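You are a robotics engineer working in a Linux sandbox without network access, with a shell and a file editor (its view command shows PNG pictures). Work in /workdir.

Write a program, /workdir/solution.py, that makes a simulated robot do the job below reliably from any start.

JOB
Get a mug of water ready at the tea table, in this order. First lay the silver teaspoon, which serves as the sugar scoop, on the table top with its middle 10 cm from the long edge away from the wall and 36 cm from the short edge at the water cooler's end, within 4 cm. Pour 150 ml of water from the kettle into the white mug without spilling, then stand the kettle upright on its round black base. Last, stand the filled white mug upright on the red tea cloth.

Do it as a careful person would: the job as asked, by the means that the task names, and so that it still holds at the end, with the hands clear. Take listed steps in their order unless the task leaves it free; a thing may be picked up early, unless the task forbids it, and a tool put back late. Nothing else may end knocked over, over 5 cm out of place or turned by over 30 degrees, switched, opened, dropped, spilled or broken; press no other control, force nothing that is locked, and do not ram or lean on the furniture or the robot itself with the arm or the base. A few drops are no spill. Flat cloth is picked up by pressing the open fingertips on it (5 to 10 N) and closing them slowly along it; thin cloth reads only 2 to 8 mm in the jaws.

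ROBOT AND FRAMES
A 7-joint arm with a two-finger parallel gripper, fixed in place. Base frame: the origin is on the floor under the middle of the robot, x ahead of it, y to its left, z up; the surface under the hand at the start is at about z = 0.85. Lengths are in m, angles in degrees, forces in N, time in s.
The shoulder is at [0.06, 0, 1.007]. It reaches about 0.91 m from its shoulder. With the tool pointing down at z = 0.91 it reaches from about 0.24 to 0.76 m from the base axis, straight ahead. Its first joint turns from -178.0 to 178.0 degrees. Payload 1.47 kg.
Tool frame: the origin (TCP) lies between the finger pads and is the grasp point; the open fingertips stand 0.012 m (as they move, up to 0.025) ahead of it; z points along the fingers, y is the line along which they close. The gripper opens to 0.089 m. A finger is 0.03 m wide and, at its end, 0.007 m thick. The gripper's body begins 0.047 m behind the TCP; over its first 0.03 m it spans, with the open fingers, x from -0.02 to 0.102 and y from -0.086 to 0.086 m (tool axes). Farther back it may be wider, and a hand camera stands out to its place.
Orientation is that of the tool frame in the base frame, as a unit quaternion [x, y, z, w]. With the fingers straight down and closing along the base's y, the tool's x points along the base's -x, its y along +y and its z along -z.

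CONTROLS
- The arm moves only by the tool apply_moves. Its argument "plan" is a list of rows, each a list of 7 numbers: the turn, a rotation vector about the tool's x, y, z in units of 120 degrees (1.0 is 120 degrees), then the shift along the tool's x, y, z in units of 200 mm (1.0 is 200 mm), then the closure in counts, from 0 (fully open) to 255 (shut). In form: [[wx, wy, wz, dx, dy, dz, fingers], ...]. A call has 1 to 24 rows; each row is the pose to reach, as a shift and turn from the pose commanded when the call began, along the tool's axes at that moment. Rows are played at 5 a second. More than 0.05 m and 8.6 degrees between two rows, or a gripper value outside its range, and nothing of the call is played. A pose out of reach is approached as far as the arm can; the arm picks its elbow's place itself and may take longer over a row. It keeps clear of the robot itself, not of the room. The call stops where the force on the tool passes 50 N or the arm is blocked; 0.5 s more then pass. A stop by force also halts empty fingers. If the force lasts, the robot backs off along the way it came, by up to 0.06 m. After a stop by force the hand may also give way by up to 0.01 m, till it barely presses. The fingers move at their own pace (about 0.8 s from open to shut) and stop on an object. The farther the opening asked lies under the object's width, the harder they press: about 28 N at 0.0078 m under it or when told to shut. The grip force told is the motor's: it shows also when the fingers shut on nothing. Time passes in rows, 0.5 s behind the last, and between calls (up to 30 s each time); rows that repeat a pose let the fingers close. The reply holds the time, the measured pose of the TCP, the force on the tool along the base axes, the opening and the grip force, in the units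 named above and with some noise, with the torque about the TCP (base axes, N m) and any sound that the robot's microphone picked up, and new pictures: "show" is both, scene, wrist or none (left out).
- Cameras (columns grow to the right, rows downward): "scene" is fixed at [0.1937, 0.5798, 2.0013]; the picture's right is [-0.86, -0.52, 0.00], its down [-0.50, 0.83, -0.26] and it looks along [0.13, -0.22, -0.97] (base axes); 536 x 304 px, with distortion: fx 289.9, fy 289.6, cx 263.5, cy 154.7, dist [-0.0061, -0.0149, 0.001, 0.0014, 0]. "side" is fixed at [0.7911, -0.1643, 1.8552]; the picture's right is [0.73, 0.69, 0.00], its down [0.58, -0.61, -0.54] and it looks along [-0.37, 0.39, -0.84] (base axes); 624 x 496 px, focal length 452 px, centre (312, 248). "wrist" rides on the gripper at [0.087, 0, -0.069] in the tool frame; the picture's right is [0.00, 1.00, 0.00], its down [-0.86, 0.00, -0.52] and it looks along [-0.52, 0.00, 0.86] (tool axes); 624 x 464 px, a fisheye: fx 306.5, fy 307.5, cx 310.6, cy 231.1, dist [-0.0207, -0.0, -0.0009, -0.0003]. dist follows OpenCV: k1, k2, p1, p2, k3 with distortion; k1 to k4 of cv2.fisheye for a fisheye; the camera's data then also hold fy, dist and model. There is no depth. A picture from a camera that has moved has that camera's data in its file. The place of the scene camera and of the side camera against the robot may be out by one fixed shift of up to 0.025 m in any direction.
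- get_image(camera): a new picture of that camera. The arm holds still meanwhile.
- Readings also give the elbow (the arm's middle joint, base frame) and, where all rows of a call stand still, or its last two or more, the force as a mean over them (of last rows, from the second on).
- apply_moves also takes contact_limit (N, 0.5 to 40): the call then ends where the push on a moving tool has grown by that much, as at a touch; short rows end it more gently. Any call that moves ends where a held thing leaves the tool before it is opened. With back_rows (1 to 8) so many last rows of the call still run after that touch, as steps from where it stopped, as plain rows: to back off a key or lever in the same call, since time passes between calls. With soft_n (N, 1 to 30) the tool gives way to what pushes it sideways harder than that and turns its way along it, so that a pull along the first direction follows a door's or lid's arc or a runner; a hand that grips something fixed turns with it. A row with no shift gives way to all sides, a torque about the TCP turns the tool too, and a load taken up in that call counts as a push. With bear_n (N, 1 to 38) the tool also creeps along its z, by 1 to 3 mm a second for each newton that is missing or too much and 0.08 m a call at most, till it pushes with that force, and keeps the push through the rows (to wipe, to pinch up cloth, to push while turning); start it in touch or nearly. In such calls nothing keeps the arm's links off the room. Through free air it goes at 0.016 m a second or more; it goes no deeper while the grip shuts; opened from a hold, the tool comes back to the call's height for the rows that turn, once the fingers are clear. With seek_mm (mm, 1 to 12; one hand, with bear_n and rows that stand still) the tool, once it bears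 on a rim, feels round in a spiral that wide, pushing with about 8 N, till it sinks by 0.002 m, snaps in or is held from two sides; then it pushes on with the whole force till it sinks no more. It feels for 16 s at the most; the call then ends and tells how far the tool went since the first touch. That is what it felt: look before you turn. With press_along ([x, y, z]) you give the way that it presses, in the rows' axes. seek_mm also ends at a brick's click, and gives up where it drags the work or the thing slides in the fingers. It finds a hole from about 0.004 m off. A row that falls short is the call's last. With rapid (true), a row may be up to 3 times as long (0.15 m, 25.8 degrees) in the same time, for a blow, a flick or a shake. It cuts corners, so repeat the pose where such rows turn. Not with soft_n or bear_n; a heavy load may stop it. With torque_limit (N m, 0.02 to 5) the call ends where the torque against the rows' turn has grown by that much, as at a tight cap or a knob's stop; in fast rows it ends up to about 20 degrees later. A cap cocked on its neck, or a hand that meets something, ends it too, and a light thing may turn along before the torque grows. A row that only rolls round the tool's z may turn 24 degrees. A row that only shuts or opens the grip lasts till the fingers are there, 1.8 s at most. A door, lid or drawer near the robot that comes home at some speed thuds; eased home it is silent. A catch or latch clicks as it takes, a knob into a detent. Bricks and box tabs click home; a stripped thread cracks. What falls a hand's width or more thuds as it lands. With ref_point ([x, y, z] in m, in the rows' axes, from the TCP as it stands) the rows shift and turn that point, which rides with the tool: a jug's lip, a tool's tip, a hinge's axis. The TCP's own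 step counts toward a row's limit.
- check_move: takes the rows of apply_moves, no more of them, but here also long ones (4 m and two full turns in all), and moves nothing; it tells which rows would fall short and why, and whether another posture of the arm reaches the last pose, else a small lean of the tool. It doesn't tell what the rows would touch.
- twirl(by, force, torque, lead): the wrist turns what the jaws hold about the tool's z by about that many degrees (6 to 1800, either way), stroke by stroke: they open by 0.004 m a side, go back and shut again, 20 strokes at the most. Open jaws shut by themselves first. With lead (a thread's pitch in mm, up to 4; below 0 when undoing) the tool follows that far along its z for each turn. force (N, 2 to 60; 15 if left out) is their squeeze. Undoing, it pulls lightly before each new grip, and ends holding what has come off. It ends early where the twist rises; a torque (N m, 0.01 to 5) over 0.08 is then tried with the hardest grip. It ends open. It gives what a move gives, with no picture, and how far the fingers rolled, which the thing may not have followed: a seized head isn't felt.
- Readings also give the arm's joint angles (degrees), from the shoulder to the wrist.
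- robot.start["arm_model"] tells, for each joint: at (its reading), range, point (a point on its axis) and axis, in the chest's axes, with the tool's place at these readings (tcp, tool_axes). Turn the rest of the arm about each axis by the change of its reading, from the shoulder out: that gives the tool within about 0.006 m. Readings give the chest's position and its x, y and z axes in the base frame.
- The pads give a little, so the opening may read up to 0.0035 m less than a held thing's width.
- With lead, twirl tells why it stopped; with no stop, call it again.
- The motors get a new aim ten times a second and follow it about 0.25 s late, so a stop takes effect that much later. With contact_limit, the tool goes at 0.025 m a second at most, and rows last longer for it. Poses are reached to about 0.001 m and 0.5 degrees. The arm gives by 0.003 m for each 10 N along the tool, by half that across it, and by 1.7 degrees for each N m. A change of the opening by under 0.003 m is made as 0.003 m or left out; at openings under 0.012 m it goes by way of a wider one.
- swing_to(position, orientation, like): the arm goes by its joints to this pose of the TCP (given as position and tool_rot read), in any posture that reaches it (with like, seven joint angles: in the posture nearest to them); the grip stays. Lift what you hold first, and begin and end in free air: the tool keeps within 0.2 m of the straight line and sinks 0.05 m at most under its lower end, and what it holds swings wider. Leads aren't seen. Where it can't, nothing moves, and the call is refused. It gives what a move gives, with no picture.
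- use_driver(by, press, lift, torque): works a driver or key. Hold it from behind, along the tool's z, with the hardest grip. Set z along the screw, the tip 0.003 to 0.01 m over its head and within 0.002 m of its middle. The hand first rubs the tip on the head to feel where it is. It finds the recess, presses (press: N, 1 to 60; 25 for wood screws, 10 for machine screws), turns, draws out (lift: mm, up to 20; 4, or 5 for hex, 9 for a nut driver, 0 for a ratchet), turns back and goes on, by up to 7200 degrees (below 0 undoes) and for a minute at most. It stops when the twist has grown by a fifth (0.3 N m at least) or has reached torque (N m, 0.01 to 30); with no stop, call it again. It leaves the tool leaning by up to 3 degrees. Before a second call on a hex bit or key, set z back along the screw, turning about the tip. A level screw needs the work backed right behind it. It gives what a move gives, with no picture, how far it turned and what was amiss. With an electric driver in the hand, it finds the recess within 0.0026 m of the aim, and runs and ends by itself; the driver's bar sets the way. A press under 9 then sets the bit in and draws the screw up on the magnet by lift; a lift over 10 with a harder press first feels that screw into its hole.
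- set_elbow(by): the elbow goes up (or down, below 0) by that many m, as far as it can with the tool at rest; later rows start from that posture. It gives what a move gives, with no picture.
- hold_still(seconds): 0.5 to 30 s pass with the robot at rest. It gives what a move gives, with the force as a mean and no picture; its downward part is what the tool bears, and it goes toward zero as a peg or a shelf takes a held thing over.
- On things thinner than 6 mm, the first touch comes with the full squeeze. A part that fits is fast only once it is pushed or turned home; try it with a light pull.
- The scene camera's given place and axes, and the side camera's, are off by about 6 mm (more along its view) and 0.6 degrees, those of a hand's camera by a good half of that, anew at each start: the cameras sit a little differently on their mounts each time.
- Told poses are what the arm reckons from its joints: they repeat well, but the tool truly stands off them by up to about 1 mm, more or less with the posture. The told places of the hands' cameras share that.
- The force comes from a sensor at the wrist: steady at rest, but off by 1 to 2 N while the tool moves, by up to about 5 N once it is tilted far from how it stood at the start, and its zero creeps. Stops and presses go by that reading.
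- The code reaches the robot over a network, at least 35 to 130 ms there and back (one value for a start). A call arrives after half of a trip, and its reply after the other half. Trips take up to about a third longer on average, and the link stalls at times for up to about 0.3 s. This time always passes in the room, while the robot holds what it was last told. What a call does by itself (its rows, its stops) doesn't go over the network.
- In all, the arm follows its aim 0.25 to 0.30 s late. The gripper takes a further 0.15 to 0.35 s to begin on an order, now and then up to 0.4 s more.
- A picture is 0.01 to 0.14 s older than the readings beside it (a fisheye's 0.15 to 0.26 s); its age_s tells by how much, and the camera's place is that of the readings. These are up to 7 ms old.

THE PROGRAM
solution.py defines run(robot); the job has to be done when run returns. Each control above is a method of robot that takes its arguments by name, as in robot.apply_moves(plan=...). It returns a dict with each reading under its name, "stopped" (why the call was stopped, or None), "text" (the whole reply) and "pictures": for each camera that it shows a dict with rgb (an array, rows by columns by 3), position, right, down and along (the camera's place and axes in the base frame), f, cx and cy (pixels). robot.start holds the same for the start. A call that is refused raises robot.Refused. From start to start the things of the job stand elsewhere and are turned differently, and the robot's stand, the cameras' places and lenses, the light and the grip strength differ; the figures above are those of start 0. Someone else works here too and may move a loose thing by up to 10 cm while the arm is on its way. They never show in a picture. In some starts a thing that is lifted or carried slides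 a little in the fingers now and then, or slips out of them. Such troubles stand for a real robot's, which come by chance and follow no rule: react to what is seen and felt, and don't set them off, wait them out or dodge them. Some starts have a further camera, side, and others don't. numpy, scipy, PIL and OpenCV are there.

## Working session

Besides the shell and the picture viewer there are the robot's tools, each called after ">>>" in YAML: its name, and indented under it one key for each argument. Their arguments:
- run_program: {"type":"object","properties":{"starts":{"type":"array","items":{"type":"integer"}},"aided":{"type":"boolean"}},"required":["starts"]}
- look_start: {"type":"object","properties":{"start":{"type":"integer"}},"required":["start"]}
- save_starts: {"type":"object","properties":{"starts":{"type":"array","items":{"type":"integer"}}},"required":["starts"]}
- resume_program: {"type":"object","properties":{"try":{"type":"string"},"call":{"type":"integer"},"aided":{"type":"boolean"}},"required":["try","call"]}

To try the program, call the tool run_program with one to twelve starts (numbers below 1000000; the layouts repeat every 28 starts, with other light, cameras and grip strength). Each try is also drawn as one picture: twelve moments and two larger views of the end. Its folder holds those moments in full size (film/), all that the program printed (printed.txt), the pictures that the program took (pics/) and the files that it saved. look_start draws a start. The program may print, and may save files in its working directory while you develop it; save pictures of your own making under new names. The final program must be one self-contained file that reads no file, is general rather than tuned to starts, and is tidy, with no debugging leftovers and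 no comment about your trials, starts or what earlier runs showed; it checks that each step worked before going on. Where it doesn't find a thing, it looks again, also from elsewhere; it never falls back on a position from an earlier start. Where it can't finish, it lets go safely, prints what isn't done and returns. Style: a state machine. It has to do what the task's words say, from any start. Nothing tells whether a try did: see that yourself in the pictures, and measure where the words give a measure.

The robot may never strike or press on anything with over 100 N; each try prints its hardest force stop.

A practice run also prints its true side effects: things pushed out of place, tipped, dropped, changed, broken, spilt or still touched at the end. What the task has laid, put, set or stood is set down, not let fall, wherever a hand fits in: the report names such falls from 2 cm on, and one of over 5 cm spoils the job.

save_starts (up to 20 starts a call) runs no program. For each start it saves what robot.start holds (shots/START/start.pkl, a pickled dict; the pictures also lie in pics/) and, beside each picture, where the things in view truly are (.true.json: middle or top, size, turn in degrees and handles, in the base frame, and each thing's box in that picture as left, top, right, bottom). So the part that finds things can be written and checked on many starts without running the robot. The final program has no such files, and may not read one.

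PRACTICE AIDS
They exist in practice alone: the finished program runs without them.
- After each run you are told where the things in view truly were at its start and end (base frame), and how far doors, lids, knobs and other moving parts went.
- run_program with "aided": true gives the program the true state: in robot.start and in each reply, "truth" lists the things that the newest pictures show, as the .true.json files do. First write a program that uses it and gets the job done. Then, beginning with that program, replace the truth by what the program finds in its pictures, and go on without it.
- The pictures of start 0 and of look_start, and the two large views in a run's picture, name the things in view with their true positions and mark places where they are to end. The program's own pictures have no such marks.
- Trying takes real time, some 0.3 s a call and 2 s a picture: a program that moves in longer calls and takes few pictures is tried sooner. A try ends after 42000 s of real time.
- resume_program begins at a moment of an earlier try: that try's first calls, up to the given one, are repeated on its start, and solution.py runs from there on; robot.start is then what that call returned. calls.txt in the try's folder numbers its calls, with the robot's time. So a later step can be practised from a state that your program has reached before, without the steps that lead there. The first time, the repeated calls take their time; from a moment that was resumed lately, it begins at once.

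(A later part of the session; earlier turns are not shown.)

>>> run_program:
  starts: [57,58,63,65]

```text
start 57: the program ran to its end; ended at 145 s after 91 calls; force stops 0; side effects: none; picture: runs/017_start57/film.png
truly, at the start (base frame, m): teaspoon middle [0.562, 0.193, 0.951], turned -135.0 degrees; tea table top top [0.534, 0.322, 0.85], turned -45.0 degrees; kettle middle [0.521, 0.464, 0.948], turned -135.0 degrees; mug middle [0.549, 0.18, 0.897], turned -135.0 degrees; kettle base middle [0.29, 0.594, 0.861], turned -61.0 degrees; tea cloth middle [0.682, 0.042, 0.851], its own corners [[0.537, 0.054, 0.851], [0.692, -0.098, 0.851], [0.82, 0.028, 0.851], [0.665, 0.181, 0.851]], 100% lying open; kettle lid middle [0.541, 0.484, 1.049], turned to -0.0 degrees (shut 0.0, open 82.0)
truly, at the end (base frame, m): teaspoon middle [0.562, 0.193, 0.951], turned -135.0 degrees; tea table top top [0.534, 0.322, 0.85], turned -45.0 degrees; kettle middle [0.521, 0.464, 0.948], turned -135.0 degrees; mug middle [0.549, 0.18, 0.897], turned -135.0 degrees; kettle base middle [0.29, 0.594, 0.861], turned -61.0 degrees; tea cloth middle [0.682, 0.042, 0.851], its own corners [[0.537, 0.054, 0.851], [0.692, -0.098, 0.851], [0.82, 0.028, 0.851], [0.665, 0.181, 0.851]], 100% lying open; kettle lid middle [0.541, 0.484, 1.049], turned to -0.0 degrees (shut 0.0, open 82.0)
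truly, parts that move: kettle lid turns from 0 (shut) to 82 (open) degrees: -0 at the start, -0 to -0 on the way, -0 at the end
still dt 1.63 0 3 5 4 4 4 5 3 5 6 4 5 5 3 5 4 4 1 2 1 -1 0
roll1 dt 2.47 0 -1 7 0 -2 -4 -5 -1 -8
slowroll dt 3.93 0 -7 -6 -3 7 -7 -11
shift2 dt 2.49 0 -10 2 21 4 5 15 -1 -9
slowshift dt 3.90 0 5 13 17 13 11 20
stillrows dt 1.07 0 0 -3 -6 -4 -5 -4 -3
1.1]
elbow: [0.048, -0.0548, 1.299]
joints allow a turn about the tool's z of: [330.0, -40.0]
chest position: [-0.0001, -0.0001, 1.0068]
chest axes: [[1.0, 0.0, 0.0], [0.0, 1.0, 0.0], [0.0, 0.0, 1.0]]
time: 144.7
position: [0.3002, 0.1997, 1.2699]
tool_rot: [0.003, 1.0, -0.001, 0.0]
contact_force: [0.3, 0.3, -0.2]
moment: [-0.06, 0.05, 0.0]
opening: 0.0888
gripper_force: 0.1
joint angles: [-63.1, -45.5, 39.9, 78.8, 38.1, 132.2, 175.4]
elbow: [0.008, 0.1759, 1.2411]
chest position: [-0.0001, -0.0001, 1.0068]
chest axes: [[1.0, 0.0, 0.0], [0.0, 1.0, 0.0], [0.0, 0.0, 1.0]]

start 58: the program ran to its end; ended at 142 s after 91 calls; force stops 0; side effects: none; picture: runs/017_start58/film.png
truly, at the start (base frame, m): teaspoon middle [0.434, 0.135, 0.951], turned -135.0 degrees; tea table top top [0.463, 0.322, 0.85], turned -45.0 degrees; kettle middle [0.393, 0.407, 0.948], turned -135.0 degrees; mug middle [0.421, 0.122, 0.897], turned -135.0 degrees; kettle base middle [0.116, 0.481, 0.861], turned -157.0 degrees; tea cloth middle [0.611, 0.042, 0.851], its own corners [[0.467, 0.054, 0.851], [0.621, -0.098, 0.851], [0.749, 0.028, 0.851], [0.595, 0.181, 0.851]], 100% lying open; kettle lid middle [0.413, 0.426, 1.049], turned to -0.0 degrees (shut 0.0, open 82.0); kettle switch middle [0.307, 0.458, 0.872], turned to -0.0 degrees (shut 0.0, open 14.0)
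truly, at the end (base frame, m): teaspoon middle [0.434, 0.135, 0.951], turned -135.0 degrees; tea table top top [0.463, 0.322, 0.85], turned -45.0 degrees; kettle middle [0.393, 0.407, 0.948], turned -135.0 degrees; mug middle [0.421, 0.122, 0.897], turned -135.0 degrees; kettle base middle [0.116, 0.481, 0.861], turned -157.0 degrees; tea cloth middle [0.611, 0.042, 0.851], its own corners [[0.467, 0.054, 0.851], [0.621, -0.098, 0.851], [0.749, 0.028, 0.851], [0.595, 0.181, 0.851]], 100% lying open; kettle lid middle [0.413, 0.426, 1.049], turned to -0.0 degrees (shut 0.0, open 82.0)
truly, parts that move: kettle lid turns from 0 (shut) to 82 (open) degrees: -0 at the start, -0 to -0 on the way, -0 at the end; kettle switch turns from 0 (shut) to 14 (open) degrees: -0 at the start, -0 to -0 on the way, -0 at the end
still dt 1.60 0 3 2 6 7 7 7 9 7 7 3 3 1 2 -1 -1 -3 -3 -1 -3 -7 -3
roll1 dt 2.45 0 1 4 1 2 16 13 9 12
slowroll dt 3.85 0 3 13 11 1 3 1
shift2 dt 2.45 0 -5 -5 -2 9 12 10 21 0
slowshift dt 3.85 0 1 0 4 -9 4 -2
stillrows dt 1.04 0 1 -3 0 -2 4 4 3
22.4]
elbow: [0.0429, -0.023, 1.3028]
joints allow a turn about the tool's z of: [310.0, -50.0]
chest position: [0.0002, 0.0001, 1.0072]
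chest axes: [[1.0, 0.0, 0.0], [0.0, 1.0, 0.0], [0.0, 0.0, 1.0]]
time: 142.1
position: [0.3004, 0.1999, 1.2701]
tool_rot: [-0.002, 1.0, 0.0, -0.002]
contact_force: [0.3, 0.0, 0.1]
moment: [0.0, 0.03, 0.0]
opening: 0.0888
gripper_force: 0.1
joint angles: [-63.4, -45.2, 40.2, 78.4, 38.2, 132.5, 175.1]
elbow: [0.01, 0.176, 1.2421]
chest position: [0.0002, 0.0001, 1.0072]
chest axes: [[1.0, 0.0, 0.0], [0.0, 1.0, 0.0], [0.0, 0.0, 1.0]]

start 63: the program ran to its end; ended at 135 s after 91 calls; force stops 0; side effects: none; picture: runs/017_start63/film.png
truly, at the start (base frame, m): teaspoon middle [0.538, 0.234, 0.951], turned -135.0 degrees; tea table top top [0.569, 0.357, 0.85], turned -45.0 degrees; kettle middle [0.497, 0.505, 0.948], turned -135.0 degrees; mug middle [0.525, 0.221, 0.897], turned -135.0 degrees; kettle base middle [0.344, 0.646, 0.861], turned -45.0 degrees; tea cloth middle [0.717, 0.078, 0.851], its own corners [[0.573, 0.089, 0.851], [0.727, -0.063, 0.851], [0.855, 0.064, 0.851], [0.701, 0.216, 0.851]], 100% lying open
truly, at the end (base frame, m): teaspoon middle [0.538, 0.234, 0.951], turned -135.0 degrees; tea table top top [0.569, 0.357, 0.85], turned -45.0 degrees; kettle middle [0.497, 0.505, 0.948], turned -135.0 degrees; mug middle [0.525, 0.221, 0.897], turned -135.0 degrees; kettle base middle [0.344, 0.646, 0.861], turned -45.0 degrees; tea cloth middle [0.717, 0.078, 0.851], its own corners [[0.573, 0.089, 0.851], [0.727, -0.063, 0.851], [0.855, 0.064, 0.851], [0.701, 0.216, 0.851]], 100% lying open; kettle lid middle [0.518, 0.524, 1.049], turned to -0.0 degrees (shut 0.0, open 82.0)
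truly, parts that move: kettle lid turns from 0 (shut) to 82 (open) degrees: -0 at the start, -0 to -0 on the way, -0 at the end
still dt 1.59 0 -1 0 2 1 2 4 4 1 2 3 -1 2 3 3 4 2 4 5 4 2 2
roll1 dt 2.40 0 -29 -5 -38 -20 -31 -58 -26 -55
slowroll dt 3.78 0 29 7 21 22 19 43
shift2 dt 2.43 0 0 -5 -5 -15 -30 -26 -26 -55
slowshift dt 3.80 0 10 50 16 29 25 39
stillrows dt 1.01 0 -2 -3 -4 -2 -1 -1 -1
2, 141.1]
elbow: [0.0711, 0.1691, 1.2521]
joints allow a turn about the tool's z of: [60.0, -360.0]
chest position: [0.0001, 0.0, 1.007]
chest axes: [[1.0, 0.0, 0.0], [0.0, 1.0, 0.0], [0.0, 0.0, 1.0]]
time: 135.0
position: [0.3001, 0.2004, 1.27]
tool_rot: [-0.001, 1.0, -0.002, 0.001]
contact_force: [0.4, 0.0, -0.2]
moment: [0.0, 0.06, -0.02]
opening: 0.0888
gripper_force: 0.1
joint angles: [-63.2, -45.5, 40.1, 78.6, 38.1, 132.2, 175.2]
elbow: [0.008, 0.177, 1.241]
chest position: [0.0001, 0.0, 1.007]
chest axes: [[1.0, 0.0001, 0.0], [-0.0001, 1.0, 0.0], [0.0, 0.0, 1.0]]

start 65: the program ran to its end; ended at 140 s after 91 calls; force stops 0; side effects: none; picture: runs/017_start65/film.png
truly, at the start (base frame, m): teaspoon middle [0.471, 0.172, 0.951], turned -135.0 degrees; tea table top top [0.498, 0.357, 0.85], turned -45.0 degrees; kettle middle [0.43, 0.444, 0.948], turned -135.0 degrees; mug middle [0.458, 0.159, 0.897], turned -135.0 degrees; kettle base middle [0.191, 0.567, 0.861], turned -153.0 degrees; tea cloth middle [0.646, 0.078, 0.851], its own corners [[0.502, 0.089, 0.851], [0.656, -0.063, 0.851], [0.784, 0.064, 0.851], [0.63, 0.216, 0.851]], 100% lying open; kettle lid middle [0.45, 0.463, 1.049], turned to -0.0 degrees (shut 0.0, open 82.0); kettle switch middle [0.344, 0.495, 0.872], turned to -0.0 degrees (shut 0.0, open 14.0)
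truly, at the end (base frame, m): teaspoon middle [0.471, 0.172, 0.951], turned -135.0 degrees; tea table top top [0.498, 0.357, 0.85], turned -45.0 degrees; kettle middle [0.43, 0.444, 0.948], turned -135.0 degrees; mug middle [0.458, 0.159, 0.897], turned -135.0 degrees; kettle base middle [0.191, 0.567, 0.861], turned -153.0 degrees; tea cloth middle [0.646, 0.078, 0.851], its own corners [[0.502, 0.089, 0.851], [0.656, -0.063, 0.851], [0.784, 0.064, 0.851], [0.63, 0.216, 0.851]], 100% lying open; kettle lid middle [0.45, 0.463, 1.049], turned to -0.0 degrees (shut 0.0, open 82.0)
truly, parts that move: kettle lid turns from 0 (shut) to 82 (open) degrees: -0 at the start, -0 to -0 on the way, -0 at the end; kettle switch turns from 0 (shut) to 14 (open) degrees: -0 at the start, -0 to -0 on the way, -0 at the end
still dt 1.59 0 -3 -8 -10 -8 -5 -8 -12 -13 -14 -13 -11 -13 -11 -11 -13 -13 -16 -11 -9 -10 -10
roll1 dt 2.41 0 11 2 4 1 2 7 8 18
slowroll dt 3.82 0 -24 -30 -27 -4 -5 1
shift2 dt 2.41 0 -7 0 -18 0 -15 -14 -24 -27
slowshift dt 3.82 0 -9 -10 -3 2 9 25
stillrows dt 1.03 0 -1 -1 -2 0 -5 -5 -7
, -107.0]
elbow: [0.068, 0.03, 1.3031]
joints allow a turn about the tool's z of: [280.0, -60.0]
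chest position: [-0.0, -0.0002, 1.0071]
chest axes: [[1.0, 0.0, 0.0], [0.0, 1.0, 0.0], [0.0, 0.0, 1.0]]
time: 140.2
position: [0.2997, 0.1997, 1.2697]
tool_rot: [0.0, 1.0, 0.0, -0.001]
contact_force: [-0.2, -0.4, -0.2]
moment: [0.06, -0.02, 0.0]
opening: 0.0888
gripper_force: 0.0
joint angles: [-63.1, -45.4, 40.0, 78.8, 38.1, 132.3, 175.3]
elbow: [0.0079, 0.176, 1.241]
chest position: [-0.0, -0.0002, 1.0071]
chest axes: [[1.0, 0.0, 0.0], [0.0, 1.0, 0.0], [0.0, 0.0, 1.0]]
```

```bash
cd /workdir; ls runs | tr '\n' ' '; grep -l -i "pour" runs/*/printed.txt | head -20 | tr '\n' ' '; echo; for f in $(ls runs/00[3-9]*/printed.txt runs/01[0-2]*/printed.txt); do echo "$f $(wc -l < $f)"; done | tr '\n' ' '
```

```text
003_start0 004_start0 005_start0 006_start0 007_start1 007_start2 008_start13 009_start0 010_start0 011_start0 012_start0 013_start57 013_start58 013_start63 013_start65 013_start66 013_start68 013_start69 013_start71 013_start72 013_start74 013_start76 013_start82 014_start57 014_start58 014_start63 014_start65 014_start66 014_start68 014_start71 014_start72 014_start74 014_start76 015_start76 016_start76 017_start57 017_start58 017_start63 017_start65 runs/009_start0/printed.txt runs/010_start0/printed.txt runs/011_start0/printed.txt runs/013_start57/printed.txt runs/013_start58/printed.txt runs/013_start63/printed.txt runs/013_start65/printed.txt runs/013_start66/printed.txt runs/013_start68/printed.txt runs/013_start69/printed.txt runs/013_start71/printed.txt runs/013_start72/printed.txt runs/013_start74/printed.txt runs/013_start76/printed.txt runs/013_start82/printed.txt 
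runs/003_start0/printed.txt 31 runs/004_start0/printed.txt 64 runs/005_start0/printed.txt 28 runs/006_start0/printed.txt 86 runs/007_start1/printed.txt 0 runs/007_start2/printed.txt 0 runs/009_start0/printed.txt 35 runs/010_start0/printed.txt 37 runs/011_start0/printed.txt 63 runs/012_start0/printed.txt 0 
```

```bash
cd /workdir; cut -c1-110 runs/011_start0/printed.txt | tail -52; cut -c1-110 runs/010_start0/printed.txt | tail -12
```

```text
t 102.7 tilt 73.8 poured 18.3 flow 9.7
t 104.6 tilt 74.8 poured -3.1 flow -11.3
t 106.5 tilt 75.8 poured 12.2 flow 8.0
t 108.3 tilt 76.8 poured 11.2 flow -0.6
t 110.2 tilt 77.8 poured 33.6 flow 11.8
t 112.1 tilt 78.8 poured 29.6 flow -2.1
t 114.0 tilt 79.8 poured 61.2 flow 16.6
t 115.9 tilt 80.8 poured 87.7 flow 13.9
t 118.5 tilt 81.8 poured 122.3 flow 13.3
t 120.4 tilt 81.8 poured 135.6 flow 7.0
t 122.3 tilt 81.9 poured 141.7 flow 3.2
t 124.2 tilt 82.2 poured 148.8 flow 3.8
poured 142.71151885830787
poured 138.63404689092775
poured 134.55657492354743
   in hand [-1. -0.  2.] [ 4.3 -0.3 -5.3]
>> seat_kettle call 82 t 139.0
   in hand [-1.  0.  2.] [ 4.3 -0.2 -5.2]
>> survey call 91 t 159.5
>> take_kettle call 99 t 171.9
   in hand [-1. -1. -0.] [ 0.2 -0.9  0. ]
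>> pour call 112 t 197.2
kettle weight 11.23
   in hand [-0.  7.  7.] [ 5.7 -3.7  5. ]
   in hand [-1.  8.  7.] [ 6.8 -0.2  3.9]
   in hand [-1.  7.  7.] [7.2 0.2 4. ]
t 220.2 tilt 79.0 poured 0.0 flow 0.0
t 222.0 tilt 80.0 poured 2.0 flow 1.1
t 223.9 tilt 81.0 poured -11.2 flow -7.0
t 225.8 tilt 82.0 poured 10.2 flow 11.3
t 227.7 tilt 83.0 poured 1.0 flow -4.8
t 229.6 tilt 84.0 poured 24.5 flow 12.3
t 231.4 tilt 85.0 poured 53.0 flow 15.9
t 233.3 tilt 86.0 poured 67.3 flow 7.5
t 235.2 tilt 87.0 poured 71.4 flow 2.1
t 237.1 tilt 88.0 poured 100.9 flow 15.6
t 239.0 tilt 88.6 poured 104.0 flow 1.6
t 240.8 tilt 89.6 poured 135.6 flow 17.6
t 242.8 tilt 89.6 poured 151.9 flow 8.2
poured 160.04077471967383
poured 162.0795107033639
poured 164.11824668705415
   in hand [-1.  9.  7.] [ 7.1 -0.5  3.3]
>> seat_kettle call 155 t 258.9
   in hand [-1.  8.  6.] [ 8.8 -0.9  1.6]
>> survey call 164 t 279.6
>> take_mug call 172 t 292.4
mug weight 6.12
>> set_mug call 181 t 311.7
>> survey call 187 t 324.0
Done, with about 164 ml of water in the mug.
calls 194 sim 332.1 cpu 10
t 126.4 tilt 83.2 poured 154.9 flow 9.1
poured 158.00203873598375
poured 153.92456676860343
poured 152.9051987767584
   in hand [-1.  3.  3.] [ 5.6 -0.  -3.8]
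>> seat_kettle call 86 t 141.4
SEAT_KETTLE: there is no way to the base
>> recover call 87 t 141.4
>> give_up call 87 t 141.4
Not done: the kettle is not on its base.
Not done: the mug is not on the tea cloth.
calls 87 sim 141.4 cpu 6
```

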